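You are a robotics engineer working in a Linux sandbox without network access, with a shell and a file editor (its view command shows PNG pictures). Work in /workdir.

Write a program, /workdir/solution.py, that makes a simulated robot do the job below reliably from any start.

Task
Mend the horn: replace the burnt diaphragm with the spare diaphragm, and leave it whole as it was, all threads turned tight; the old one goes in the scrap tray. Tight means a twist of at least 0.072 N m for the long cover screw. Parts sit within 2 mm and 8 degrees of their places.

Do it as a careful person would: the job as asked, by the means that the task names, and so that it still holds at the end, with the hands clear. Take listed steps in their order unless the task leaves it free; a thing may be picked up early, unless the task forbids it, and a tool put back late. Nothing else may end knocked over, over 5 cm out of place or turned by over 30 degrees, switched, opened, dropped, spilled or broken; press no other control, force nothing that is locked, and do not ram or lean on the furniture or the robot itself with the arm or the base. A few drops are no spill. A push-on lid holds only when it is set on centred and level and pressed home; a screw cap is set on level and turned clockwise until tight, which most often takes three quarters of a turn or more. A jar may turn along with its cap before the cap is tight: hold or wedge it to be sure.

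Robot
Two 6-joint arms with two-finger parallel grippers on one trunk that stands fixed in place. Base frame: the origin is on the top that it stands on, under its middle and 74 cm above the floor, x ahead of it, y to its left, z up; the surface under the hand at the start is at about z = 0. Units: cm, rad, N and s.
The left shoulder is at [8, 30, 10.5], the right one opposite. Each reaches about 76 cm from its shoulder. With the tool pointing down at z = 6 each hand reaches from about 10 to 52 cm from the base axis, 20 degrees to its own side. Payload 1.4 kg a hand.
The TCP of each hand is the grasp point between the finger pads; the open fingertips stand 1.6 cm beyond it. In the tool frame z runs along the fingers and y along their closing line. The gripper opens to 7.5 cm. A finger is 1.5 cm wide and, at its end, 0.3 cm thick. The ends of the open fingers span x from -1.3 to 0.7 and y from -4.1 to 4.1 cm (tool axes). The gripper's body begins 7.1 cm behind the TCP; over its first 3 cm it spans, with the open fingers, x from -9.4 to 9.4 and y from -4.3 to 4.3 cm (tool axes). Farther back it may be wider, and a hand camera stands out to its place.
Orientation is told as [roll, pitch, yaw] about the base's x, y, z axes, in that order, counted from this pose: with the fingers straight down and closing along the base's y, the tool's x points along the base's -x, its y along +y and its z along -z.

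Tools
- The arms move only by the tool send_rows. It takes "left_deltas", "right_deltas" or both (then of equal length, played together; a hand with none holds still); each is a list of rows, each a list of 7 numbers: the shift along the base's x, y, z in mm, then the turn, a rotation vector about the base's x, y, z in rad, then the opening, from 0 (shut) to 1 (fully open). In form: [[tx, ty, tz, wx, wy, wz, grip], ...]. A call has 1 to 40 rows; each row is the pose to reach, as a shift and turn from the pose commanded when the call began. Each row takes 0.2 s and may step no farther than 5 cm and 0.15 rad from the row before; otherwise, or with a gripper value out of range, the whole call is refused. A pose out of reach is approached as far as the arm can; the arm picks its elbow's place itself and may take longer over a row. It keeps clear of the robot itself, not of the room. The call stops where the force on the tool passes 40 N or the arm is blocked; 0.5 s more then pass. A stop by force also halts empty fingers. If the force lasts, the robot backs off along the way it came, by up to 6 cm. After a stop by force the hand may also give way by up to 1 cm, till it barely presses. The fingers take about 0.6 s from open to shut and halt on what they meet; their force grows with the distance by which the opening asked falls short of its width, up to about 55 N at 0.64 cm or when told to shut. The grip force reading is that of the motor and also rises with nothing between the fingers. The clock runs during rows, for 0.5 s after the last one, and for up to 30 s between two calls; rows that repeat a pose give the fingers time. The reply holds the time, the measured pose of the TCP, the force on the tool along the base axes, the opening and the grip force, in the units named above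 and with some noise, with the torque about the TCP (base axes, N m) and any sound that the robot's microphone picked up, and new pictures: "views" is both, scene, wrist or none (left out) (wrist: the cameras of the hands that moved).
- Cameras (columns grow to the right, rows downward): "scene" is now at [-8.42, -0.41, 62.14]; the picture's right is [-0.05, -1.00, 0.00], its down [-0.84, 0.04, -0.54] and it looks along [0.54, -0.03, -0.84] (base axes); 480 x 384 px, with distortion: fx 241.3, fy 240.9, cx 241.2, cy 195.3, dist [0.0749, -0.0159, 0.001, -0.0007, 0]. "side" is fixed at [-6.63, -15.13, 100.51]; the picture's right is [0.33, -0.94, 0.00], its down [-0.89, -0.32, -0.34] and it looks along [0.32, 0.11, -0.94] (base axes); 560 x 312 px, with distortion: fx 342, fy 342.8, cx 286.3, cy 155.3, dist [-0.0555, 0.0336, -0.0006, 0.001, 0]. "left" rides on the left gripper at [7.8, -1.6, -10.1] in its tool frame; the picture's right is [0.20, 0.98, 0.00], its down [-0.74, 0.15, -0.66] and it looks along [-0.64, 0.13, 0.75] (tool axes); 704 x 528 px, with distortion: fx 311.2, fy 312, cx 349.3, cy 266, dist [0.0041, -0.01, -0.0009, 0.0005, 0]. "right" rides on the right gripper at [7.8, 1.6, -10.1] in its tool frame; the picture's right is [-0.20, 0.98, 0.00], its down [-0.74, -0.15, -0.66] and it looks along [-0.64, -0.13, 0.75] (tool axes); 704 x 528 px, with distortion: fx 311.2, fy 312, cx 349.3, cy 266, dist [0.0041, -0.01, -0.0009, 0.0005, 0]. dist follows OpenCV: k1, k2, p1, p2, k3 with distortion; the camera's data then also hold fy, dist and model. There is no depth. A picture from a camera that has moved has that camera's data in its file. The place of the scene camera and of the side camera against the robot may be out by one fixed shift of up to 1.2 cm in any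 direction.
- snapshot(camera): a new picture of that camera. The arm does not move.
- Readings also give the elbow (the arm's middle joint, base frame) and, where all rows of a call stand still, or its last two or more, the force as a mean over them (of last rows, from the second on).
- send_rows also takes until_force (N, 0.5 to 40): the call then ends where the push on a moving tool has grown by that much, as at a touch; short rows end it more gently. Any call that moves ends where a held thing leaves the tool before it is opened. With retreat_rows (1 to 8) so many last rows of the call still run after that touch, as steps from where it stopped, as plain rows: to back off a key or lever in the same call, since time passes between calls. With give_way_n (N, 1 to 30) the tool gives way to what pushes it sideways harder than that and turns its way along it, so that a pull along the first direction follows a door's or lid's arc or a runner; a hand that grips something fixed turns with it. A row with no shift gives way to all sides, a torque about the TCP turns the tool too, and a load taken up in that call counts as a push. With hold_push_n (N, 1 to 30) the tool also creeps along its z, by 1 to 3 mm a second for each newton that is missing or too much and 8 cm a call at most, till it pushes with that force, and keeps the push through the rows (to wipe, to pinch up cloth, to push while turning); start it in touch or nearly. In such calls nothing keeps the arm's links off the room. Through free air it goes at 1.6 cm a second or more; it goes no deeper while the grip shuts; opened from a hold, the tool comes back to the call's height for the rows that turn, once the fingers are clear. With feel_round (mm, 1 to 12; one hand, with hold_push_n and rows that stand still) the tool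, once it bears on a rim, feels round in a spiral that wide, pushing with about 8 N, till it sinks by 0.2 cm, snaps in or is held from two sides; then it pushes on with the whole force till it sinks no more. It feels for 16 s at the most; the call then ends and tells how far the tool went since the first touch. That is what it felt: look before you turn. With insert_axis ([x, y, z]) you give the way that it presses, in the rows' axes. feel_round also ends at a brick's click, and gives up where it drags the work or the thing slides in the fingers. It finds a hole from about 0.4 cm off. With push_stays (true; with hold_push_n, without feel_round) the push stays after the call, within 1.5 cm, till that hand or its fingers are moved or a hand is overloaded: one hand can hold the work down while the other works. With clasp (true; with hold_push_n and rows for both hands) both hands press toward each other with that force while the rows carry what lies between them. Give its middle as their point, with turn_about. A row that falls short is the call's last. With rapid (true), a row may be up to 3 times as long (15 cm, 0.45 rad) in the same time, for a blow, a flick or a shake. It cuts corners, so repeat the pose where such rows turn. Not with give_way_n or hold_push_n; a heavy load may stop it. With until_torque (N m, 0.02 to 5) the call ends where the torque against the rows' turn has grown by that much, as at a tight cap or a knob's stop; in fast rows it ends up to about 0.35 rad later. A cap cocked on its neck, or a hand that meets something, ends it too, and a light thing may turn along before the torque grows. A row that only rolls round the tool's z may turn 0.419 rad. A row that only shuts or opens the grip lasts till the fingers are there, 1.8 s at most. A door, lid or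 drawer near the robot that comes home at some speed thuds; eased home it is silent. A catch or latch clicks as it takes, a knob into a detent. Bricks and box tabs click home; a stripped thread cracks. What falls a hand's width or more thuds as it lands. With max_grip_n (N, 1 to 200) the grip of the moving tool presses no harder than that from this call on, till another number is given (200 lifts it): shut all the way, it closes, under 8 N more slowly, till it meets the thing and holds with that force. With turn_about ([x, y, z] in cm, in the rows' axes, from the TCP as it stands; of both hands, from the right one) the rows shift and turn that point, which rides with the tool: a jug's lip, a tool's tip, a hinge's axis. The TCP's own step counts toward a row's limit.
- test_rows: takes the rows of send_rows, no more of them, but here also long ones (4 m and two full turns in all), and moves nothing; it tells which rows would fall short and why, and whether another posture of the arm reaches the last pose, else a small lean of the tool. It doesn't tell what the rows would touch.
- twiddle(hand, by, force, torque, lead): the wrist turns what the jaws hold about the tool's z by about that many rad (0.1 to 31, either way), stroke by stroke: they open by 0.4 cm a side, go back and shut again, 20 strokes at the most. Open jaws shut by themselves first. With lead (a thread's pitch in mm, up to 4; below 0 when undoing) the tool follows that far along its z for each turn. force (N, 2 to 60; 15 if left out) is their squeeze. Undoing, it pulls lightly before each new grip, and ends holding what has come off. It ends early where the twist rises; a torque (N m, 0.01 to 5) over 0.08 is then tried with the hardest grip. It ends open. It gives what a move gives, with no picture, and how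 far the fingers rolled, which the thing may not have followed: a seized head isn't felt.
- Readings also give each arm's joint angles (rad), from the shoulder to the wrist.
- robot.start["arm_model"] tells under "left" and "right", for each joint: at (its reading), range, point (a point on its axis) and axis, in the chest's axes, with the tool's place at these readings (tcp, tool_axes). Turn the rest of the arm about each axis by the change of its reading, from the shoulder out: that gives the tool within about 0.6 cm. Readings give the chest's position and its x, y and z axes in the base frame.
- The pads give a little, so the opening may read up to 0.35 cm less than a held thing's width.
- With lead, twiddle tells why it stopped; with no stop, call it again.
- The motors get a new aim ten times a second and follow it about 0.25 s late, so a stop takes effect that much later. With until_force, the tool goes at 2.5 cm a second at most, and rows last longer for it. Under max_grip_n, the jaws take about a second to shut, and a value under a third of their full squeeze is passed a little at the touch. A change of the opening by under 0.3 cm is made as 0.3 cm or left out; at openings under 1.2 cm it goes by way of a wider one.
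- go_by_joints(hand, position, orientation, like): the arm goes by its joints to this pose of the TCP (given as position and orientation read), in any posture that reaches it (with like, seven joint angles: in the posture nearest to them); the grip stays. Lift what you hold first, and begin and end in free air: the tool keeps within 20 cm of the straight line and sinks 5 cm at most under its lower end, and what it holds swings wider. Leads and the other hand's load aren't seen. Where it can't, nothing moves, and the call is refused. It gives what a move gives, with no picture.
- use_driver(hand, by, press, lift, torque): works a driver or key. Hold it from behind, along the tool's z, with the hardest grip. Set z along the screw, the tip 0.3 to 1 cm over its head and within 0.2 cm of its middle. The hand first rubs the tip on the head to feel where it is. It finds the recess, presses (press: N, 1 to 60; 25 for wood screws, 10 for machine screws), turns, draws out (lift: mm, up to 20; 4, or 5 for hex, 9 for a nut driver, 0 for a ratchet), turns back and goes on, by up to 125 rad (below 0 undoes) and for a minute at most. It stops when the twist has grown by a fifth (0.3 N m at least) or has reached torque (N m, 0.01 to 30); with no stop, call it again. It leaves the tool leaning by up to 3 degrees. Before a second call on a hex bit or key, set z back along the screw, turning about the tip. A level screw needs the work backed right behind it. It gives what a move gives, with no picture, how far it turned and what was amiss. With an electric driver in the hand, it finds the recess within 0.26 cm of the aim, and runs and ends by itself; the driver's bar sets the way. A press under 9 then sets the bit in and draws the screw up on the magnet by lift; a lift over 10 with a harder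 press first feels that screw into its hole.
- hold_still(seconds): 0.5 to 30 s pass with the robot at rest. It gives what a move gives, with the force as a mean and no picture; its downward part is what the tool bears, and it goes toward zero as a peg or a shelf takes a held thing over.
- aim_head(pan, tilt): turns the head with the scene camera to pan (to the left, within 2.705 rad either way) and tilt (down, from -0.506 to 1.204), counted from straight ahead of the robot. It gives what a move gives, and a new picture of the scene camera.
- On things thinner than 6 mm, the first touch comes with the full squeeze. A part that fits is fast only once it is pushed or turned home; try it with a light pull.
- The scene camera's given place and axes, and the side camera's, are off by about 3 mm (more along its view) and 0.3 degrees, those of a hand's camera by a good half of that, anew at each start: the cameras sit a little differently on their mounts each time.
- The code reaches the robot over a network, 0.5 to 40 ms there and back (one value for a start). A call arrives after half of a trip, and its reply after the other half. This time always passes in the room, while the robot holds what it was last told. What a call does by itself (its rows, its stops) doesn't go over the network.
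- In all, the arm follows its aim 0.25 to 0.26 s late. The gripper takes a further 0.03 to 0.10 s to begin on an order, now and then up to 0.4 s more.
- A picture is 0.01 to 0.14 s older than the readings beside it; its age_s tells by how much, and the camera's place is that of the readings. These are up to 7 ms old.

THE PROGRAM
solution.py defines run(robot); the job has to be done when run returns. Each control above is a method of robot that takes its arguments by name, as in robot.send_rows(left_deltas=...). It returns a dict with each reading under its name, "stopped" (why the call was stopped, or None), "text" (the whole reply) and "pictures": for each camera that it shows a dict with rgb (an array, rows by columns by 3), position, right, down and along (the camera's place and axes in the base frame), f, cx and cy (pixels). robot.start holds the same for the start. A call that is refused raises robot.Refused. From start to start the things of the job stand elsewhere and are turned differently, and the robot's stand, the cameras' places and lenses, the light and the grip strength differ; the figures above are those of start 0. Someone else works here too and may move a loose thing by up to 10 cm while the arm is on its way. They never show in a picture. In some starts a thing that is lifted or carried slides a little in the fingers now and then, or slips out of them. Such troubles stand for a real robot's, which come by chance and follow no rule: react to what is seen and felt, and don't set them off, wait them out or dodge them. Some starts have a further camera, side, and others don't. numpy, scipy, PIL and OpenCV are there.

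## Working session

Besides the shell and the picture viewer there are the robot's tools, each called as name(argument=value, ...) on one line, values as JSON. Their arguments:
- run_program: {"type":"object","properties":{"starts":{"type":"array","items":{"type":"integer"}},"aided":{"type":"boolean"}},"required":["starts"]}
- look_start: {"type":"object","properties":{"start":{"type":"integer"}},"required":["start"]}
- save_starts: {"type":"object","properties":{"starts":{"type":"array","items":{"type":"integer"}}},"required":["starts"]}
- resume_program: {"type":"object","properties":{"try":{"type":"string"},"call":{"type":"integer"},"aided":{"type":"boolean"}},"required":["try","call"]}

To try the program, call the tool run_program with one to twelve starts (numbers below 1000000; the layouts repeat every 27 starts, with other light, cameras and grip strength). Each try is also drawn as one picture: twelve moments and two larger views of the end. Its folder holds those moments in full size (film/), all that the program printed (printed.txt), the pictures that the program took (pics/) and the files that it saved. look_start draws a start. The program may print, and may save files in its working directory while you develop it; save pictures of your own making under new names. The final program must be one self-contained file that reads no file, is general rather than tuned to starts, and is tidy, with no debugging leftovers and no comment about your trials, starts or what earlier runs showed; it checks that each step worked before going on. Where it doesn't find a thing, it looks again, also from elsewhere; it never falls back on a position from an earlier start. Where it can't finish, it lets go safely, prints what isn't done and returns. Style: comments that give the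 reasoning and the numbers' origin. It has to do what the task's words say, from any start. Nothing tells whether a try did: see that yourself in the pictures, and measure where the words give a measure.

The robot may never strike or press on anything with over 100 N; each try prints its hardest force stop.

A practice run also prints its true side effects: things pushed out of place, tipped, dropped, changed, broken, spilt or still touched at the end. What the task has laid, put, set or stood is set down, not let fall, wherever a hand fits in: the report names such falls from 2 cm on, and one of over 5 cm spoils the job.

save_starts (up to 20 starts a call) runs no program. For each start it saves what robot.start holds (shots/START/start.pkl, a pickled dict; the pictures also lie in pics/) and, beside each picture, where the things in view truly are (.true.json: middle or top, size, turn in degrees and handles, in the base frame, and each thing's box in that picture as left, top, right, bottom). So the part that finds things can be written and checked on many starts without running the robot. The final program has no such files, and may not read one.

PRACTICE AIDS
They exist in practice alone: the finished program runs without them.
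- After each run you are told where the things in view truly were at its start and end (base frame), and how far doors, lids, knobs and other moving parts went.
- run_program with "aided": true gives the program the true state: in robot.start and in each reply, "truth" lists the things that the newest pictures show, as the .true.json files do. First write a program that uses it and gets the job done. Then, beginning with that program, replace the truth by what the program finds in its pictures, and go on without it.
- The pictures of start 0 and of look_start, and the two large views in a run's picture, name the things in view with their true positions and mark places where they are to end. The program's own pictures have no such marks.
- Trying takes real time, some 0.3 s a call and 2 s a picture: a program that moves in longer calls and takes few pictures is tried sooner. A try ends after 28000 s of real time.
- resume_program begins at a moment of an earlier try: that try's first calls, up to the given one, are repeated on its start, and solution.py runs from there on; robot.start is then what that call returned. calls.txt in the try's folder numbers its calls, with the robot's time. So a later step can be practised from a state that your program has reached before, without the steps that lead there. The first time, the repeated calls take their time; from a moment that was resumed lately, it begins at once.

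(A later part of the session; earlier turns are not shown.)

```bash
cd /workdir; cat src/a_head.py src/f_parts.py
```

```text
import collections
import contextlib
import itertools

import cv2
import numpy as np
from scipy.spatial.distance import cdist


# ---------------------------------------------------------------- geometry
# Poses are 4 x 4 matrices; lengths are in cm and angles in rad throughout.

UP = np.array([0., 0., 1.])


def rot(w):
    return cv2.Rodrigues(np.array(w, float))[0]


def rotvec(R):
    sine = np.array([R[2, 1] - R[1, 2], R[0, 2] - R[2, 0], R[1, 0] - R[0, 1]]) / 2
    size = np.linalg.norm(sine)
    angle = np.arctan2(size, (np.trace(R) - 1) / 2)
    return sine * angle / max(size, 1e-12) if angle < 3 else cv2.Rodrigues(np.array(R))[0].ravel()


def frame(R=np.eye(3), p=(0, 0, 0)):
    T = np.eye(4)
    T[:3, :3], T[:3, 3] = R, p
    return T


def shift(x=0., y=0., z=0.):
    return frame(p=(x, y, z))


def upright(p, yaw=0.):
    return frame(rot(yaw * UP), p)


def turned(yaw):
    return upright(0 * UP, yaw)


def inv(T):
    return frame(T[:3, :3].T, -T[:3, :3].T @ T[:3, 3])


def apply(T, points):
    return np.asarray(points, float) @ T[:3, :3].T + T[:3, 3]


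def nudge(T, d):
    """T shifted by d[:3] and turned by d[3:], both in its own axes."""
    return T @ frame(rot(d[3:]), d[:3])


def gap(A, B):
    """The nudge that takes A to B."""
    D = inv(A) @ B
    return np.r_[D[:3, 3], rotvec(D[:3, :3])]


def blend(A, B, share):
    return nudge(A, share * gap(A, B))


def yaw_of(T):
    return np.arctan2(T[1, 0], T[0, 0])


def heading_of(hand):
    return np.arctan2(-hand[0, 1], hand[1, 1])


def wrap(angle):
    return (angle + np.pi) % (2 * np.pi) - np.pi


def circle(radius, count):
    """That many points (x, y) spread evenly round a circle, the first on the x axis."""
    angles = np.linspace(0, 2 * np.pi, count, endpoint=False)
    return radius * np.c_[np.cos(angles), np.sin(angles)]


def hand_pose(p, heading, tilt):
    """TCP at p, closing line level, fingers leaning by tilt from straight down toward heading."""
    return frame(rot(heading * UP) @ rot([0, -tilt, 0]) @ np.diag([-1., 1., -1.]), p)


# ---------------------------------------------------------------- handling the horn's parts

# seat: height of its underside in the horn. grip: height of the pinch on it; the fingers end 0.85 cm
# lower, just above what lies beneath. hover: height over the seat at which it touches nothing yet.
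# The weights (N) are reckoned from how far the wrist gives under each.
Part = collections.namedtuple('Part', 'seat grip width opening squeeze hover weight')
DIAPHRAGM = Part(PLATE, 1.37, 5.4, 7.5, 15, .7, .1)
PARTS = {'cover': Part(PLATE, 3.45, 3.9, 5.4, 20, 1.05, .9), 'ring': Part(9., 1.1, 5.4, 7.5, 15, .5, .3),
         'burnt diaphragm': DIAPHRAGM, 'spare diaphragm': DIAPHRAGM}

# A way to hold a part: the arm, and the pose of its hand in the part's axes.
Grip = collections.namedtuple('Grip', 'arm pose')


class Fitter(Bench):
    """Moves parts between the horn and the table."""

    def __init__(self, robot):
        super().__init__(robot)
        self.failed = []    # (arm, pose of its hand) of each grip that went wrong
        self.blocked = []   # the spots where a part could not be lowered to the table
        self.knocked = False    # whether something has fallen since the parts in the horn were looked at

    def seat_of(self, part):
        return self.horn.pose @ shift(z=PARTS[part.name].seat)

    def cramped(self, place):
        """Whether a place is so near an arm's foot that the robot's guard may refuse a grip there."""
        return min(arm.range_of(place) for arm in self.arms) < 21

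    def opening(self, part, place):
        return PARTS[part.name].width + 1 if self.cramped(place) else PARTS[part.name].opening

    def space(self, part, grip, place):
        """The room round the open hand at a part in that place, and on its way down; -1 if it is out of reach."""
        arm, pose = grip.arm, place @ grip.pose
        if abs(wrap(heading_of(pose) - arm.bearing(pose[:3, 3]))) > 1.8:
            return -1
        low = arm.reach(pose)
        high = None if low is None else arm.solve(shift(z=5) @ pose, low)
        if high is None:
            return -1
        hand = hand_spheres(arm.mirror, self.opening(part, place), False)
        return self.room(arm, np.linspace(low, high, 3), hand, [part, *self.making_way(arm)]).min()

    def grips(self, part, options, place, needed=.7):
        """The grips (arm, heading, tilt) of options for which there is room with the part in that place.

        The roomiest come first, but those like one that has failed come last.
        """
        def failures(grip):
            return sum(arm is grip.arm and np.linalg.norm(gap(place @ grip.pose, pose) * np.repeat([1, 10], 3)) < 3
                       for arm, pose in self.failed)

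        grips = [Grip(arm, hand_pose(PARTS[part.name].grip * UP, heading, tilt) @ shift(*-PINCH))
                 for arm, heading, tilt in options]
        rated = [(min(self.space(part, grip, place), 2), grip) for grip in grips]
        rated.sort(key=lambda pair: 5 * failures(pair[1]) - pair[0])
        return [grip for space, grip in rated if space > needed]

    def permitted(self, part, grips):
        """Those of the grips that the robot's guard allows where the part lies."""
        if not self.cramped(part.pose):
            return grips
        for arm in self.arms:
            self.stand_back(arm)
            if not arm.held:
                arm.grip(self.opening(part, part.pose))
        return [grip for grip in grips if grip.arm.permits(part.pose @ grip.pose)]

    def horn_heading(self):
        """The left hand's heading at the horn: straight from its arm, but well off the diaphragm's tabs."""
        return np.clip(self.left.bearing(self.horn.pose[:3, 3]) - yaw_of(self.horn.pose), -1.3, -.9)

    def horn_grips(self, part, place, needed=.7):
        """The left hand's grips on a part in that place that also serve at the horn."""
        # Leaning more reaches farther, but brings the hand's camera within 1.5 cm of the table.
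        lean = np.interp(self.left.range_of(self.horn.pose), (52, 57), (.6, .76))
        options = [(self.left, self.horn_heading() + swing, lean) for swing in (0, -.1, .1, -.2, .2)]
        return [grip for grip in self.grips(part, options, place, needed)
                if self.left.reach(shift(z=5) @ self.seat_of(part) @ grip.pose) is not None]

    def any_grips(self, part, arms):
        """The grips by which a part can be lifted from where it lies."""
        if part.holder is self.horn:
            return self.horn_grips(part, part.pose)
        # Closing within 40 degrees of the line of a diaphragm's tabs would meet the tabs.
        headings = [a for a in np.radians(range(0, 360, 15)) if part not in self.diaphragms or abs(np.sin(a)) > .64]
        options = []
        for arm, tilt in itertools.product(arms, (.3, .1, .6, .75, -.2, -.4)):
            ahead = arm.bearing(part.pose[:3, 3]) - yaw_of(part.pose)
            options += [(arm, heading, tilt) for heading in sorted(headings, key=lambda a: abs(wrap(a - ahead)))]
        return self.permitted(part, self.grips(part, options, part.pose))

    def spots(self, part):
        """Free places on the table in easy reach of the left hand, the roomier and nearer first."""
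        foot = self.left.points[0] * [1, 1, 0]
        spots = np.array([foot + radius * np.array([np.cos(a), np.sin(a), 0])
                          for radius in range(26, 47, 4) for a in np.arange(-1.5, .9, .1)])
        gaps = [self.left_end - spots[:, 1], *(solid.distance(spots) for solid in FIXTURES + self.blocked)]
        for thing in self.known(part):
            gaps += [solid.distance(apply(inv(thing.pose), spots)) for solid in thing.solids]
            if thing is self.tray or thing.name in PARTS and thing.holder is None:
                # The hand's camera needs the 14 cm before each thing that the hand has yet to visit.
                toward = (foot - thing.pose[:3, 3]) / np.linalg.norm(foot - thing.pose[:3, 3])
                gaps.append(cdist(spots, thing.pose[:3, 3] + np.outer([6, 10, 14], toward)).min(1) - 2.5)
        free = np.min(gaps, 0) - abs(part.corners[:, :2]).max()
        cost = .1 * np.linalg.norm(spots - part.pose[:3, 3], axis=1) - np.minimum(free, 4)
        usable = (free > 1.5) & (spots[:, 0] < self.back - 6)
        return [spots[k] for k in np.argsort(cost) if usable[k] and not self.cramped(upright(spots[k]))]

    def waiting_place(self, part, grips):
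        """One of the grips, and a place for a part from which the left hand can later put it into the horn.

        If no single move turns it far enough, this gives one that turns it part of the way.
        """
        spots = self.spots(part)[:40]
        for needed, turns in ((1.9, (0, .35, -.35, .7, -.7)), (1.1, (0, .35, -.35, .7, -.7, 1.4, -1.4, 2.1, -2.1))):
            for turn, spot in itertools.product(turns, spots):
                place = upright(spot, self.left.bearing(spot) - self.horn_heading() + turn)
                if abs(turn) > 1 or self.horn_grips(part, place, needed):
                    for grip in grips:
                        if self.space(part, grip, place) > needed:
                            return grip, place
        raise GiveUp(f'there is no room to move the {part.name}')

    def approach(self, part, grip):
        """Bring the open fingers round a part, looking on the way; False if that doesn't come off."""
        arm = grip.arm
        self.stand_back(arm.other)
        self.travel(arm, arm.above(part.pose @ grip.pose, 5))
        arm.grip(self.opening(part, part.pose))
        for rise in (2, .2, None):
            if part not in self.see(arm, *self.sights(part)):
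                return False
            if rise is not None:
                arm.go(arm.above(part.pose @ grip.pose, rise), pace=.8)
        arm.settle(part.pose @ grip.pose, (.15, .15, .1), .025)
        return np.linalg.norm(gap(arm.pose, part.pose @ grip.pose)[:3]) < .5

    def sights(self, part):
        return [self.horn, part] if part.holder is self.horn else [part]

    def pick(self, part, grip):
        """Take a part and lift it clear; False if it wasn't where expected or wasn't caught."""
        arm, size, holder, opening = grip.arm, PARTS[part.name], part.holder, self.opening(part, part.pose)
        if self.approach(part, grip):
            arm.grip(0, max_grip_n=size.squeeze)
            if abs(arm.width - size.width) < .35:
                self.take(arm, part)
                arm.forces['weight'] = (part.local[:3, 3], size.weight * UP)
                if part is not self.cover or holder is None or self.cover_comes_free():
                    arm.dip(3)
                    self.check_load(arm, *[holder] * bool(holder))
                    return True
                arm.dip(size.seat - part.pose[2, 3])
                part.hand_to(holder)
                arm.let_go(opening)
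                arm.dip(3)
                raise HeldDown('a screw holds the cover down')
            arm.grip(opening)
        self.failed.append((arm, part.pose @ grip.pose))
        arm.dip(3)
        arm.grip(7.5)
        return False

    def cover_comes_free(self):
        """Lift the cover a little. If a screw holds, it stays down, tilts, or drags the light horn along."""
        before = self.horn.pose
        if self.left.dip(1.6) > .7 or not self.check_load(self.left, self.horn):
            return False
        lift = gap(self.seat_of(self.cover), self.cover.pose)
        return lift[2] > .8 and np.linalg.norm(lift[3:5]) < .15 and np.linalg.norm(gap(before, self.horn.pose)[:3]) < .5

    def take(self, arm, thing):
        """The fingers have closed on a thing, which moves it a little."""
        arm.held, arm.held_width = thing, arm.width
        thing.hand_to(arm)
        thing.loosen([.1, .1, .05, .02, .02, .03])

    def check_load(self, arm, *others):
        """Look how the held part sits in the fingers now; gives those of the others that were seen."""
        view, part = self.picture(arm), arm.held
        part.loosen(SLIDE, in_fingers=True)
        self.fit(view, arm, part)
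        return [thing for thing in others if self.fit(view, arm, thing)]

    def set_down(self, arm, place):
        """Stand the held part on the table or in the tray; False, and still held, if it doesn't come down."""
        part = arm.held
        self.travel(arm, arm.above(place @ inv(part.local), 4.5))
        self.check_load(arm)
        arm.go(arm.above(place @ inv(part.local), 1.2))
        # Aiming 2.5 mm too low makes sure of the touch and presses with a newton or two.
        if arm.dip(place[2, 3] - part.pose[2, 3] - .25) > 1:
            self.blocked.append(Drum('table', 2, (0, 1), place[:2, 3]))
            arm.dip(3.5)
            return False
        part.put(upright([*part.pose[:2, 3], place[2, 3]], yaw_of(part.pose)), FLAT + [.4, .4, 0, 0, 0, .03])
        arm.let_go(self.opening(part, place), gently=True)
        arm.dip(3.5)
        self.see(arm, part)
        arm.grip(7.5)
        return True

    def sits(self, part):
        """Whether a part is within 1.6 mm of its seat, level to 2 degrees and turned by less than 5.

        The task allows 2 mm and 8 degrees; the rest is left for the camera's error.
        """
        miss = gap(self.seat_of(part), part.pose)
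        turn = 0 if part is self.ring else abs(miss[5])
        return np.linalg.norm(miss[:3]) < .16 and np.linalg.norm(miss[3:5]) < .035 and turn < .09

    def hover(self, part, rise):
        """The left hand's pose that has a part that far over its seat: the cover level, the others ready to dip."""
        seated = self.seat_of(part) @ inv(part.local)
        if part is self.cover:
            return shift(z=rise) @ seated
        # As the wrist gives, a dip ends about 0.8 mm farther out than it is aimed.
        short = rot(heading_of(seated) * UP) @ [-.08, 0, 0]
        return self.left.above(shift(*short) @ seated, rise, part.local[:3, 3])

    def line_up(self, part):
        """Bring the held part just over its seat; False if the horn is lost from sight on the way."""
        arm, low = self.left, PARTS[part.name].hover
        self.travel(arm, self.hover(part, 5))
        # On the way down the hand overshoots by 3 mm, and by as much again with its first correction.
        for rise in (2.8, low + (.65 if part is self.cover else .3), None):
            if not self.check_load(arm, self.horn):
                return False
            if rise is not None:
                arm.go(self.hover(part, rise), pace=.8)
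        # The cover's screws find their holes from 3 mm off; the other parts stay where they are put.
        near = .1 if part is self.cover else .06
        for _ in range(4):
            arm.settle(self.hover(part, low), (near, near, 2 * near), .012, part.local[:3, 3])
            if len(self.see(arm, self.horn, part)) < 2:
                return False
            miss = np.linalg.norm((part.pose - self.hover(part, low) @ part.local)[:2, 3])
            if miss < 1.5 * near:
                break
        return miss < 2.5 * near

    def seat(self, part):
        """Set the held part into the horn and let go; True if it then sits in its place."""
        arm, size = self.left, PARTS[part.name]
        for _ in range(3):
            if self.line_up(part):
                break
            arm.dip(size.seat + 5 - part.pose[2, 3])
            self.inspect(self.horn, arm)
        else:
            raise GiveUp(f'the {part.name} could not be lined up with the horn')
        # The cover's screws hang 5 mm out of it. Held while they enter their threads, it wrenches them aside,
        # and a fall jolts them. So it is let go with their tips 1 mm over the holes, and they guide it home.
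        arm.dip(size.seat + (.62 if part is self.cover else -.05) - part.pose[2, 3], part.local[:3, 3])
        part.put(upright(size.seat * UP, yaw_of(inv(self.horn.pose) @ part.pose)), np.repeat([.15, .03], 3), self.horn)
        arm.let_go(size.opening, gently=part is not self.cover)
        arm.dip(3)
        seen = self.see(arm, self.horn, part)
        arm.grip(7.5)
        return len(seen) == 2 and self.sits(part)

    def nearest_arms(self, part):
        return sorted((arm for arm in self.arms if not arm.held), key=lambda arm: arm.range_of(part.pose))

    def persist(self, part, attempt):
        """Repeat an attempt at a part till it works, finding the part anew each time."""
        for _ in range(9):
            if part.holder is None:
                self.inspect(part, *self.nearest_arms(part))
            try:
                if attempt(part):
                    return
            except Dropped as trouble:
                print(f'{trouble}; looking for it')
                self.recover(part)
            if part.holder is self.horn and not self.in_horn(part):
                self.recover(part)
        raise GiveUp(f'the {part.name} could not be moved')

    def recover(self, part):
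        """A part has fallen: it is looked for under the hand, all over the table, and in the horn."""
        holder, part.last_seen, fell = part.holder, part.pose, inv(self.horn.pose) @ part.pose
        part.put(upright([*part.pose[:2, 3], 0], yaw_of(part.pose)), ASLANT + [2, 2, 0, 0, 0, .3])
        self.knocked = True
        if holder in self.arms:
            holder.let_go(7.5)
            holder.dip(3)
        try:
            self.inspect(part, *self.nearest_arms(part))
        except GiveUp:
            lead = part.pose
            if not self.find_in_horn(part, fell):
                part.put(lead, ASLANT + [2, 2, 0, 0, 0, .3])
                raise

    def find_in_horn(self, part, fell):
        """Whether a part that fell from that pose over the horn is seen in its seat or near it."""
        for share in (0, .5, 1):
            place = upright([*share * fell[:2, 3].clip(-4, 4), PARTS[part.name].seat], yaw_of(fell))
            part.put(place, ASLANT + [.7, .7, 0, 0, 0, .2], self.horn)
            if self.in_horn(part):
                return True
        return False

    def in_horn(self, part):
        """Look at the horn; True if a part is seen about where it is thought to lie in it."""
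        self.inspect(self.horn, self.left)
        # The ring's outline also fits the diaphragm, but then comes out far lower than its seat.
        return bool(self.see(self.left, part)) and part.local[2, 3] > PARTS[part.name].seat - .25

    def park_part(self, part):
        """Move a part to where it can wait for the left hand."""
        grip, place = self.waiting_place(part, self.any_grips(part, self.nearest_arms(part)))
        if not self.pick(part, grip):
            return False
        while not self.set_down(grip.arm, place):
            place = self.waiting_place(part, [grip])[1]
        return True

    def make_ready(self, part):
        """True if the left hand can take a part the right way round for the horn; else it is moved."""
        if not self.cramped(part.pose) and self.horn_grips(part, part.pose, 1):
            return True
        self.park_part(part)
        return False

    def in_tray(self, part):
        return abs(gap(self.tray.pose, part.pose)[:2]).max() < 4.5

    def scrap(self, part):
        """Lay a part in the middle of the scrap tray."""
        self.inspect(self.tray, self.left)
        grips = self.any_grips(part, [self.left])
        if not grips:
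            # It may have slipped into the tray and lie too near a wall for the fingers.
            return self.in_tray(part)
        if not self.pick(part, grips[0]):
            return False
        for _ in range(3):
            self.inspect(self.tray, self.left)
            floor = apply(self.tray.pose, .4 * UP)
            places = [upright(floor, self.left.bearing(floor) - heading_of(grips[0].pose) + turn)
                      for turn in (0, .3, -.3, .6, -.6)]
            if self.set_down(self.left, max(places, key=lambda place: min(self.space(part, grips[0], place), 1.3))):
                return self.in_tray(part)
        raise GiveUp(f'the {part.name} does not come down into the tray')

    def install(self, part):
        """Put a part into the horn."""
        beneath = {self.ring: self.spare, self.cover: self.ring}.get(part)
        if part.holder is None and beneath and self.knocked:
            self.knocked = False
            if not self.in_horn(beneath):
                self.recover(beneath)
            if not self.sits(beneath):
                self.persist(beneath, self.install)
            return False
        if part.holder is None and not self.make_ready(part):
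            return False
        grips = self.horn_grips(part, part.pose)
        return bool(grips) and self.pick(part, grips[0]) and self.seat(part)
```

```bash
cd /workdir; cat src/g_job.py src/h_run.py src/d_models.py
```

```text
# ---------------------------------------------------------------- the driver and the job

# The hand holds the driver upright by its body, leaning by 55 degrees so as to reach high enough.
HOLD = hand_pose([.5, 0, 15.8], 0, np.radians(55))
WEIGHT = 3.1                # of the driver, from the wrist's force reading
TIGHT, LOOSE = 10.7, 11.1   # the height of a screw's head in either state
RECESS = .3                 # how far the tip sinks into a head
PUSH = 21                   # N; a quarter more than the table's friction needs to hold the horn against the clutch


class Job(Fitter):
    """The steps of the repair. The right hand works the driver while the left hand's camera watches."""

    def __init__(self, robot):
        super().__init__(robot)
        self.stood = None       # the driver's pose in the block before it was taken
        self.mouth = None       # the right arm's readings, the hold and the block's pose as the tip left the hole
        self.anchor = None      # the right arm's readings as the tip came to rest in a screw
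        self.swung = np.eye(4)  # how far the driver has moved the horn

    def upright_at(self, tip, yaw):
        """The right hand's pose that has the driver upright with its tip there."""
        return upright(tip, yaw) @ inv(self.driver.local)

    def holster_yaw(self, height):
        """The driver's turn with its tip at that height in the block: up high the hand can't turn far."""
        bearing = self.right.bearing(self.hole())
        swing = wrap(yaw_of(self.block.pose @ self.stood) - bearing)
        return bearing + np.interp(height, (1.4, 7), (swing, np.clip(swing, -.35, .35)))

    def hole(self):
        return apply(self.block.pose, STAND)

    def before_driver(self, back):
        """The hand drawn back that far from its hold, and raised to keep its camera off the arm's shoulder.

        The driver spins freely in its hole, so where the hand can't face it squarely the fingers will turn it.
        """
        for turn in sorted(np.linspace(-.6, .6, 13), key=abs):
            far, near = (self.driver.pose @ turned(turn) @ shift(x=-way, z=.55 * way) @ HOLD for way in (7, back))
            if self.right.reach(far) is not None:
                return near
        raise GiveUp('the driver is out of reach')

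    def take_driver(self):
        arm, driver = self.right, self.driver
        for _ in range(3):
            self.inspect(self.block, arm)
            self.travel(arm, self.before_driver(7))
            self.see(arm, self.block)
            self.see_turn(arm, driver, (0, 0), 90)
            self.travel(arm, self.before_driver(7))
            for back in (3.5, 0, None):
                if driver not in self.see(arm, self.block, driver):
                    break
                if back is not None:
                    arm.go(self.before_driver(back))
            else:
                arm.settle(self.before_driver(0), (.15, .15, .15), .02)
                arm.grip(0, max_grip_n=200)
                if abs(arm.width - 4.16) < .3:
                    break
                arm.grip(7.5)
            arm.go(self.before_driver(7))
        else:
            raise GiveUp('the driver could not be gripped')
        self.stood = driver.local = driver.local @ turned(heading_of(arm.pose) - yaw_of(driver.pose))
        self.take(arm, driver)
        self.see(arm, driver, self.block)
        place = driver.pose[:2, 3]
        arm.forces['weight'] = (apply(driver.local, 15.5 * UP), WEIGHT * UP)
        for height in (2, 4, 6.3, 9.5):
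            arm.go(self.upright_at([*place, height], self.holster_yaw(height)), pace=1)
            if height == 6.3:
                self.mouth = arm.q, driver.local, self.block.pose
        self.see(arm, driver)

    def check_driver(self):
        """Look how the driver sits in the fingers now. Its flat sides only let it slide and swing between them."""
        self.driver.loosen([.1, .02, .1, .003, .015, .003], in_fingers=True)
        self.see(self.right, self.driver)

    def over_screw(self, k, height, offset=(0, 0)):
        tip = apply(self.horn.pose, [*BOLTS[k] + offset, height])
        return self.upright_at(tip, self.right.bearing(tip))

    def tip_from(self, k):
        """Where the driver's tip is: sideways from screw k, and over the table."""
        return apply(inv(self.horn.pose), self.driver.pose[:3, 3]) - [*BOLTS[k], 0]

    def watchpoints(self, k):
        """Two readings of the left arm, the nearer first, that show screw k from well apart."""
        middle, points = apply(self.horn.pose, [*BOLTS[k] / 2, 0]), []
        for swings in ((.35, .2, 0), (-.7, -.55, -.4)):
            for back, swing in itertools.product((14, 17), swings):
                facing = upright(middle, self.left.bearing(middle) + swing)
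                q = self.left.reach(facing @ hand_pose([-back, 0, 17], 0, np.pi / 4))
                if q is not None and self.room(self.left, [q])[0] > 3:
                    points.append(q)
                    break
        if not points:
            raise GiveUp('the left hand has no room to watch the driver')
        return sorted(points, key=lambda q: abs(q - self.left.q).max())

    def watch(self):
        """Refine the horn's and the driver's poses by the left hand's camera; False if either is missed."""
        view = self.picture(self.left)
        return self.fit(view, self.left, self.horn) and self.fit(view, self.left, self.driver)

    def press(self, *forces):
        """Bear down with each force in turn, by aims that lead the anchor by the joints' give."""
        arm, aims = self.right, []
        for force in forces:
            arm.forces['press'] = (self.driver.local[:3, 3], -force * UP)
            aims.append(self.anchor + arm.trim + arm.strain(self.anchor))
        arm.send(aims)
        # The friction takes a varying part of the force, and so the give varies.
        arm.loosen(.0015)

    def aim_driver(self, k, height, offset):
        """Bring the tip to that height over screw k; False if the horn or the driver isn't seen."""
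        arm = self.right
        self.travel(arm, self.over_screw(k, 12.8))
        self.check_driver()
        for number, q in enumerate(self.watchpoints(k)):
            self.travel(self.left, q)
            if not self.watch():
                return False
            if number == 0:
                arm.go(self.over_screw(k, height + .2, offset), pace=.8)
        for _ in range(3):
            arm.settle(self.over_screw(k, height, offset), (.05, .05, .25), .025, self.driver.local[:3, 3])
            if not self.watch():
                return False
            if np.linalg.norm(self.tip_from(k)[:2] - offset) < .08:
                break
        return True

    def on_screw(self, k, within, low, high):
        """Whether the tip is seen within that distance of screw k, in a head that stands between those heights."""
        seen, tip = self.watch(), self.tip_from(k)
        return seen and np.linalg.norm(tip[:2]) < within and low < tip[2] + RECESS < high

    def run_motor(self, forces):
        """Bear down till the clutch clicks; True if it did, None if the tip slipped off."""
        start = self.driver.pose[:3, 3]
        for force in forces:
            self.press(force, force)
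            if 'click' in self.right.reply['text']:
                return True
            # The arm's give alone shifts the reckoned tip by up to 1.3 cm; off the head it runs on past 2.
            if np.linalg.norm((self.driver.pose[:3, 3] - start) * [1, 1, .5]) > 1.8:
                return None
        return False

    def sink_tip(self, k):
        """Lower the tip into screw k and lean on it lightly."""
        self.right.dip(TIGHT - RECESS - .05 - self.tip_from(k)[2], self.driver.local[:3, 3])
        self.anchor = self.right.q
        self.press(2, 4, 4)

    def run_driver(self, k, tighten):
        """Run the motor with the tip in screw k; True if the screw is then tight, or loose."""
        # The motor starts at about 8 N and needs some 4 s for the screw's 4 mm of thread. Going in,
        # the screw draws away from the tip, and the harder push also keeps the horn from turning along.
        clicked = self.run_motor((7, 10, 13, *([17] + [PUSH] * 11 if tighten else [15] * 5)))
        if clicked:
            # The clutch lets go at about 0.6 N m. Some of that twist stays in the wrist and would jam the tip.
            self.anchor = self.anchor + 1.6 * (self.right.q - self.anchor) * [0, 0, 0, 0, 1, 1]
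        self.press(*[17] * tighten, 13, 10, 7, 5, 5)
        # The push shifts the screw and the cover by their play, about a millimetre each.
        if not tighten:
            return clicked is False and self.on_screw(k, .45, LOOSE - .2, LOOSE + .2)
        # The clutch only clicks on a screw that holds, and that one is tight unless its head still stands high.
        clicked = clicked or 'click' in self.right.reply['text']
        return not self.on_screw(k, .45, TIGHT + .2, LOOSE + .4) and clicked

    def draw_tip(self, k):
        """Ease off and lift the tip out of screw k, with a light tug if it sticks."""
        self.press(3, 0, 0)
        for _ in range(3):
            if self.right.dip(12.3 - self.tip_from(k)[2], self.driver.local[:3, 3]) < .7:
                break
            self.anchor = self.right.q
            self.press(-1, -2, 0, 0)

    def drive(self, k, tighten):
        """Run screw k in till it is tight, or out till it is free."""
        low = high = LOOSE if tighten else TIGHT
        offset = np.zeros(2)
        for _ in range(9):
            if not self.aim_driver(k, LOOSE + .35, offset):
                self.park_driver()
                self.inspect(self.horn, self.left)
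                continue
            before = self.horn.pose
            self.sink_tip(k)
            # Till the bit has turned into the cross, it may stand nearly as high as the head.
            landed = self.on_screw(k, .25, low - .25, high + RECESS - .05)
            # The tip strays much the same way each time it comes down, so the next aim allows for that.
            offset = np.clip(.6 * (offset - self.tip_from(k)[:2]), -.2, .2)
            done = landed and self.run_driver(k, tighten)
            self.draw_tip(k)
            # Any knock on the tip starts the motor for a moment. With a tight screw, that swings the horn round.
            self.see_turn(self.left, self.horn, BOLTS[k], 180)
            self.swung = self.swung @ inv(before) @ self.horn.pose
            if done:
                return
            low, high = TIGHT if landed else low, LOOSE
        raise GiveUp(f'screw {k + 1} is missing or could not be turned')

    def drive_all(self, tighten):
        self.inspect(self.horn, self.left)
        self.travel(self.left, self.watchpoints(0)[0])
        for k in (2, 0, 1):
            self.drive(k, tighten)
        self.park_driver()

    def park_driver(self):
        self.travel(self.right, self.upright_at([25, -33, 14], -.15))

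    def drives_in(self):
        """Whether the way bar's green end is pushed in, which leaves the red end standing out."""
        view = self.picture(self.right)
        label, shares = labels(view), []
        for colour, side in (('green', 1), ('red', -1)):
            end = [[-.4, side * y, BAR + z] for y in (2.35, 2.55, 2.75) for z in (-.25, 0, .25)]
            u, v = view.pixel(apply(inv(view.pose) @ self.driver.pose, end)).round().astype(int).T
            shares.append(np.mean(label[v.clip(0, len(label) - 1), u] == list(MATERIALS).index(colour)))
        return shares[1] > shares[0]

    def reverse_driver(self):
        """Push the way bar's green end in with the shut fingers of the left hand."""
        left, driver = self.left, self.driver

        def poke(y):
            return driver.pose @ hand_pose([0, y, BAR - .1], -np.pi / 2, 1.3) @ shift(z=-1.9)

        # Here, above everything on the table, the bar points at the left arm and both arms have room.
        self.stand_back(left)
        self.travel(self.right, self.upright_at([26, -14, 15], .45))
        for _ in range(4):
            self.check_driver()
            if self.drives_in():
                break
            self.travel(left, poke(12))
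            left.grip(7.5)
            self.see(left, driver)
            left.grip(0, max_grip_n=20)
            left.go(poke(5))
            self.see(left, driver)
            left.settle(poke(4), (.15, .15, .15), .04, 1.9 * UP)
            # The soft arms give by about 2 cm before the bar snaps over.
            away = poke(12)
            for pose in [poke(y) for y in np.arange(3.2, -.5, -.6)]:
                left.go(pose, pace=.5)
                if 'click' in left.reply['text']:
                    break
            left.go(away)
            left.trim[:] = 0
        else:
            raise GiveUp('the driver could not be set to drive in')
        left.grip(7.5)
        self.park_driver()

    def return_driver(self):
        """Stand the driver in its hole again, feeling for the hole with the tip."""
        arm, driver = self.right, self.driver
        self.inspect(self.block, arm)
        self.check_driver()
        # Going back to the readings at which the tip left the hole cancels the arm's errors.
        q, local, block = self.mouth
        moved = np.linalg.norm(self.hole() - apply(block, STAND)) > 1
        place = (self.hole() if moved else apply(arm.truly(q)[0], local[:3, 3]))[:2]
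        self.travel(arm, self.upright_at([*place, 9.5], self.holster_yaw(9.5)))
        self.check_driver()
        # The hole takes a tip that is 3 mm off, so tries 4 mm apart leave no gaps.
        tip = driver.local[:3, 3]
        for offset in [(0, 0), *circle(.4, 6), *circle(.8, 12)]:
            entry = self.upright_at([*place + offset, 6.8], self.holster_yaw(7))
            arm.settle(arm.above(entry, .9, tip), (.1, .1, .25), .025, tip)
            arm.dip(5.6 - driver.pose[2, 3], tip)
            if driver.pose[2, 3] < 6.2:
                break
            arm.dip(7.8 - driver.pose[2, 3], tip)
        else:
            raise GiveUp('the hole in the tool block was not found')
        place = driver.pose[:2, 3]
        for height in (4, 2.5, 1.4):
            arm.go(self.upright_at([*place, height], self.holster_yaw(height)), pace=.8)
        # A push on the tip starts the motor, so it is let go just short of the hole's bottom.
        arm.dip(STAND[2] + .2 - driver.pose[2, 3], tip)
        if driver.pose[2, 3] > 2:
            raise GiveUp('the driver does not go down into its hole')
        away = self.before_driver(7)
        driver.hand_to(self.block)
        arm.let_go(7.5)
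        arm.go(away)

    def handle(self, part, attempt):
        """Persist at a part; if the left hand alone can't get at it, the right one parts with the driver to help."""
        try:
            self.persist(part, attempt)
        except GiveUp:
            if part.holder is not None:
                raise
            self.return_driver()
            self.persist(part, attempt)
            self.take_driver()
            self.park_driver()

    def open_horn(self):
        for part in (self.ring, self.burnt):
            part.put(shift(z=PARTS[part.name].seat), [.1, .1, .02, .003, .003, .03], self.horn)
        for _ in range(2):
            with contextlib.suppress(HeldDown):
                return self.handle(self.cover, self.park_part)
            self.drive_all(False)
        self.handle(self.cover, self.park_part)

    def close_horn(self):
        # Only in its place do the screws drop into their threads, so a cover that they hold needs no second try.
        with contextlib.suppress(HeldDown):
            self.handle(self.cover, self.install)

    def straighten_horn(self):
        """If the driver has swung the horn by over 15 degrees or 2.5 cm, slide it back by its cover."""
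        arm, horn, cover = self.left, self.horn, self.cover
        home = horn.pose @ inv(self.swung)
        for _ in range(7):
            miss = gap(horn.pose, home)
            if abs(miss[5]) < .26 and np.linalg.norm(miss[:2]) < 2.5:
                return
            # The hand turns by 0.9 rad at most, as far to one side of its arm as to the other.
            goal = blend(horn.pose, home, .9 / max(abs(miss[5]), .9))
            heading = arm.bearing(horn.pose[:3, 3]) - yaw_of(blend(horn.pose, goal, .5))
            options = [(arm, heading + swing, tilt) for swing in (0, -.3, .3) for tilt in (.6, .75)]
            grips = [grip for grip in self.grips(cover, options, cover.pose)
                     if arm.reach(shift(z=4) @ goal @ cover.local @ grip.pose) is not None]
            if grips and self.approach(cover, grips[0]):
                arm.grip(0, max_grip_n=40)
                arm.held, arm.held_width = horn, arm.width
                horn.hand_to(arm)
                with contextlib.suppress(Dropped):
                    for share in (1 / 3, 1 / 2, 1):
                        arm.go(blend(horn.pose, goal, share) @ inv(horn.local), pace=1)
                horn.put(upright([*horn.pose[:2, 3], 0], yaw_of(horn.pose)), FLAT + NUDGE)
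                arm.let_go(7.5)
            arm.dip(3)
            self.inspect(horn, arm)
        raise GiveUp('the horn could not be slid back')

    def put_down(self, arm):
        """Lay what a hand holds on a free spot of the table; the driver is laid on its side."""
        thing = arm.held
        rest = frame(rot([0, 1.5, 0]), 2.5 * UP) @ shift(z=-16) if thing is self.driver else np.eye(4)
        for spot, turn in itertools.product(self.spots(self.ring), (0, .8, -.8, 1.5, -1.5)):
            place = upright(spot, arm.bearing(spot) - heading_of(inv(thing.local)) + turn) @ rest
            q = arm.reach(shift(z=3) @ place @ inv(thing.local))
            if q is not None and self.room(arm, [q])[0] > 2:
                self.travel(arm, q)
                arm.dip(-3.3)
                break
        thing.hand_to(None)
        arm.let_go(7.5)
        arm.dip(5)

    def free_hand(self, arm):
        if arm.held is self.driver:
            with contextlib.suppress(GiveUp):
                self.return_driver()
        if arm.held:
            self.put_down(arm)

    def clear_hands(self):
        for arm in self.arms:
            self.travel(arm, arm.folded(0))

    def steps(self):
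        return [
            ('find the things', self.survey),
            ('lay the spare diaphragm ready', lambda: self.persist(self.spare, self.make_ready)),
            ('take the driver', self.take_driver),
            ('undo the cover screws', lambda: self.drive_all(False)),
            ('take off the cover', self.open_horn),
            ('take out the ring', lambda: self.handle(self.ring, self.park_part)),
            ('lay the burnt diaphragm in the scrap tray', lambda: self.handle(self.burnt, self.scrap)),
            ('put in the spare diaphragm', lambda: self.handle(self.spare, self.install)),
            ('put in the ring', lambda: self.handle(self.ring, self.install)),
            ('put on the cover', self.close_horn),
            ('set the driver to drive in', self.reverse_driver),
            ('tighten the cover screws', lambda: self.drive_all(True)),
            ('put the driver back', self.return_driver),
            ('set the horn straight', self.straighten_horn),
            ('take the hands away', self.clear_hands)]


def run(robot):
    job = Job(robot)
    steps = job.steps()
    for number, (_, step) in enumerate(steps):
        try:
            step()
        except (GiveUp, robot.Refused, np.linalg.LinAlgError) as trouble:
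            print(f'Stopped: {trouble}. Not done:', '; '.join(name for name, _ in steps[number:]))
            break
    else:
        return
    for arm in job.arms:
        with contextlib.suppress(GiveUp, robot.Refused):
            job.free_hand(arm)
            job.travel(arm, arm.folded(0))


# ---------------------------------------------------------------- models
# Sizes were measured from pictures taken all round each thing.

# The horn: origin on the table under its axis, x toward the far screw, red dot toward -y.
PLATE = 7.8
BOLTS = [4.1 * np.array([np.cos(a), np.sin(a)]) for a in np.radians([0, 120, -120])]
HORN = [Box('black', 6, 8, (0, .4), trim=1, step=.5),
        Drum('black', 4.8, (0, 1.6), edges=''), Drum('black', 3., (0, 4.8), edges=''),
        Drum('steel', 5., (4.8, 5.4)), Drum('black', 5.2, (5.4, 7)), Drum('steel', 5., (7, PLATE)),
        Drum('steel', 3.45, (PLATE, PLATE + .35), bore=2.94, edges=''),
        Drum('red', .36, (PLATE, PLATE + .01), (0, -4.46), edges='t', step=.15),
        Drum('black', 1.76, (PLATE, PLATE + .01), edges='t'),
        *[Drum('black', .23, (PLATE, PLATE + .01), at, edges='t') for at in BOLTS]]

# The horn's parts, each with its origin in the middle of its underside.
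COVER = [Drum('blue', 3.955, (0, 2.41)), Drum('blue', 1.945, (2.2, 3.75), edges='s'),
         Drum('blue', 1.795, (3, 4), edges='t'), *[Drum('blue', .725, (0, 2.49), at) for at in BOLTS],
         *[Drum('chrome', .45, (2.5, 3.3), at, edges='') for at in BOLTS]]
RING = [Drum('bright', 2.8, (-.03, .87), bore=2.08, edges='tbsij', step=.2)]
FRAME = [Drum('black', 2.8, (.03, 1.17), bore=1.83, step=.2), Drum('black', 2., (1, 1.33), bore=1.83, edges='i'),
         Box('red', .43, (-3.5, -2.6), (.03, .84), step=.12), Box('bright', .43, (2.6, 3.5), (.03, .84), step=.12)]
SPARE = [*FRAME, Drum('gold', 1.63, (0, 1.04), edges='')]
BURNT = [*FRAME, Drum('black', 1.83, (0, 1.04), edges='')]

# The driver: origin at its tip, z up the shaft, the way bar's green end toward +y.
BAR = 10.25
DRIVER = [Box('green', 2.09, 2.09, (11.22, 22), fillet=.6), Box('black', 2.11, 1.3, (12.66, 19.09), step=.2),
          Drum('black', 1.43, (9.6, 11.22), edges='s', step=.15), Drum('black', 1., (8.6, 9.6), edges=''),
          Box('green', .4, (0, 3), (BAR - .5, BAR + .5), step=0), Box('red', .4, (-3, 0), (BAR - .5, BAR + .5), step=0),
          Rod(.3, (2.3, 8.6)), Rod(.27, (.5, 2.3))]

# The other things, each with its origin on the table under its middle. The tool block lies along x
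# and has the plain screwdriver in its far hole; STAND is the place of the driver's tip in it.
STAND = np.array([-4.15, 0, .6])
BLOCK = [Box('wood', 9.5, 3.5, (0, 7), step=.5), Drum('chrome', .3, (7, 10), (4.15, 0), edges=''),
         Drum('yellow', 1.5, (10, 19.6), (4.15, 0), edges='')]
TRAY = [Box('red', 6.2, 6.2, (0, .4), step=0),
        *[Box('red', x, y, (0, 3), trim=.5, step=.5) for wall in ((-6.5, -6.2), (6.2, 6.5))
          for x, y in ((wall, 6.5), (6.5, wall))]]
SCREW_BLOCK = [Box('wood', 2, 4.8, (0, 2.6))]
PAD = [Box('pink', 4, 4, (0, .8))]
BOTTLE = [Drum('bright', 1.7, (0, 6), edges='s'), Drum('blue', .95, (6.4, 8.2))]

MODELS = {'horn': HORN, 'cover': COVER, 'ring': RING, 'burnt diaphragm': BURNT, 'spare diaphragm': SPARE,
          'driver': DRIVER, 'tool block': BLOCK, 'scrap tray': TRAY, 'pad': PAD,
          'screw block': SCREW_BLOCK, 'bottle': BOTTLE}

# How a thing is picked out where its place isn't known: the colour of a patch on it, the patch's
# middle in the thing's axes, its area in cm2, and the turns in degrees from which a fit is tried.
SIGNS = {
    'horn': ('blue', (0, 0, 10), (20, 110), (-30, 0, 30)),
    'tool block': ('wood', (0, 0, 5), (50, 400), (-60, -40, -20, 0, 20, 40, 60)),
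    'scrap tray': ('red', (0, 0, 1.5), (50, 260), (-30, 0, 30)),
    'screw block': ('wood', (0, 0, 1.5), (20, 80), (-60, -30, 0, 30, 60, 90)),
    'pad': ('pink', (0, 0, .6), (20, 90), (-30, 0, 30)),
    'bottle': ('blue', (0, 0, 7.5), (1.5, 9), (0,)),
    'cover': ('blue', (0, 0, 2), (20, 110), (-40, 0, 40))}

# The robot's own fixed parts: the post of the head with its flange, and the foot of each arm with
# the space over its mounting plate that the robot keeps the hands out of (mapped with test_rows).
FIXTURES = [Drum('black', 3.5, (0, 70)), Drum('black', 6, (0, 2)),
            *[Drum('black', 5.5, (0, 15), (6, y)) for y in (30, -30)],
            *[Box('black', (1, 9.5), (y - 9.7, y + 9.7), (0, 4.8)) for y in (30, -30)]]
```

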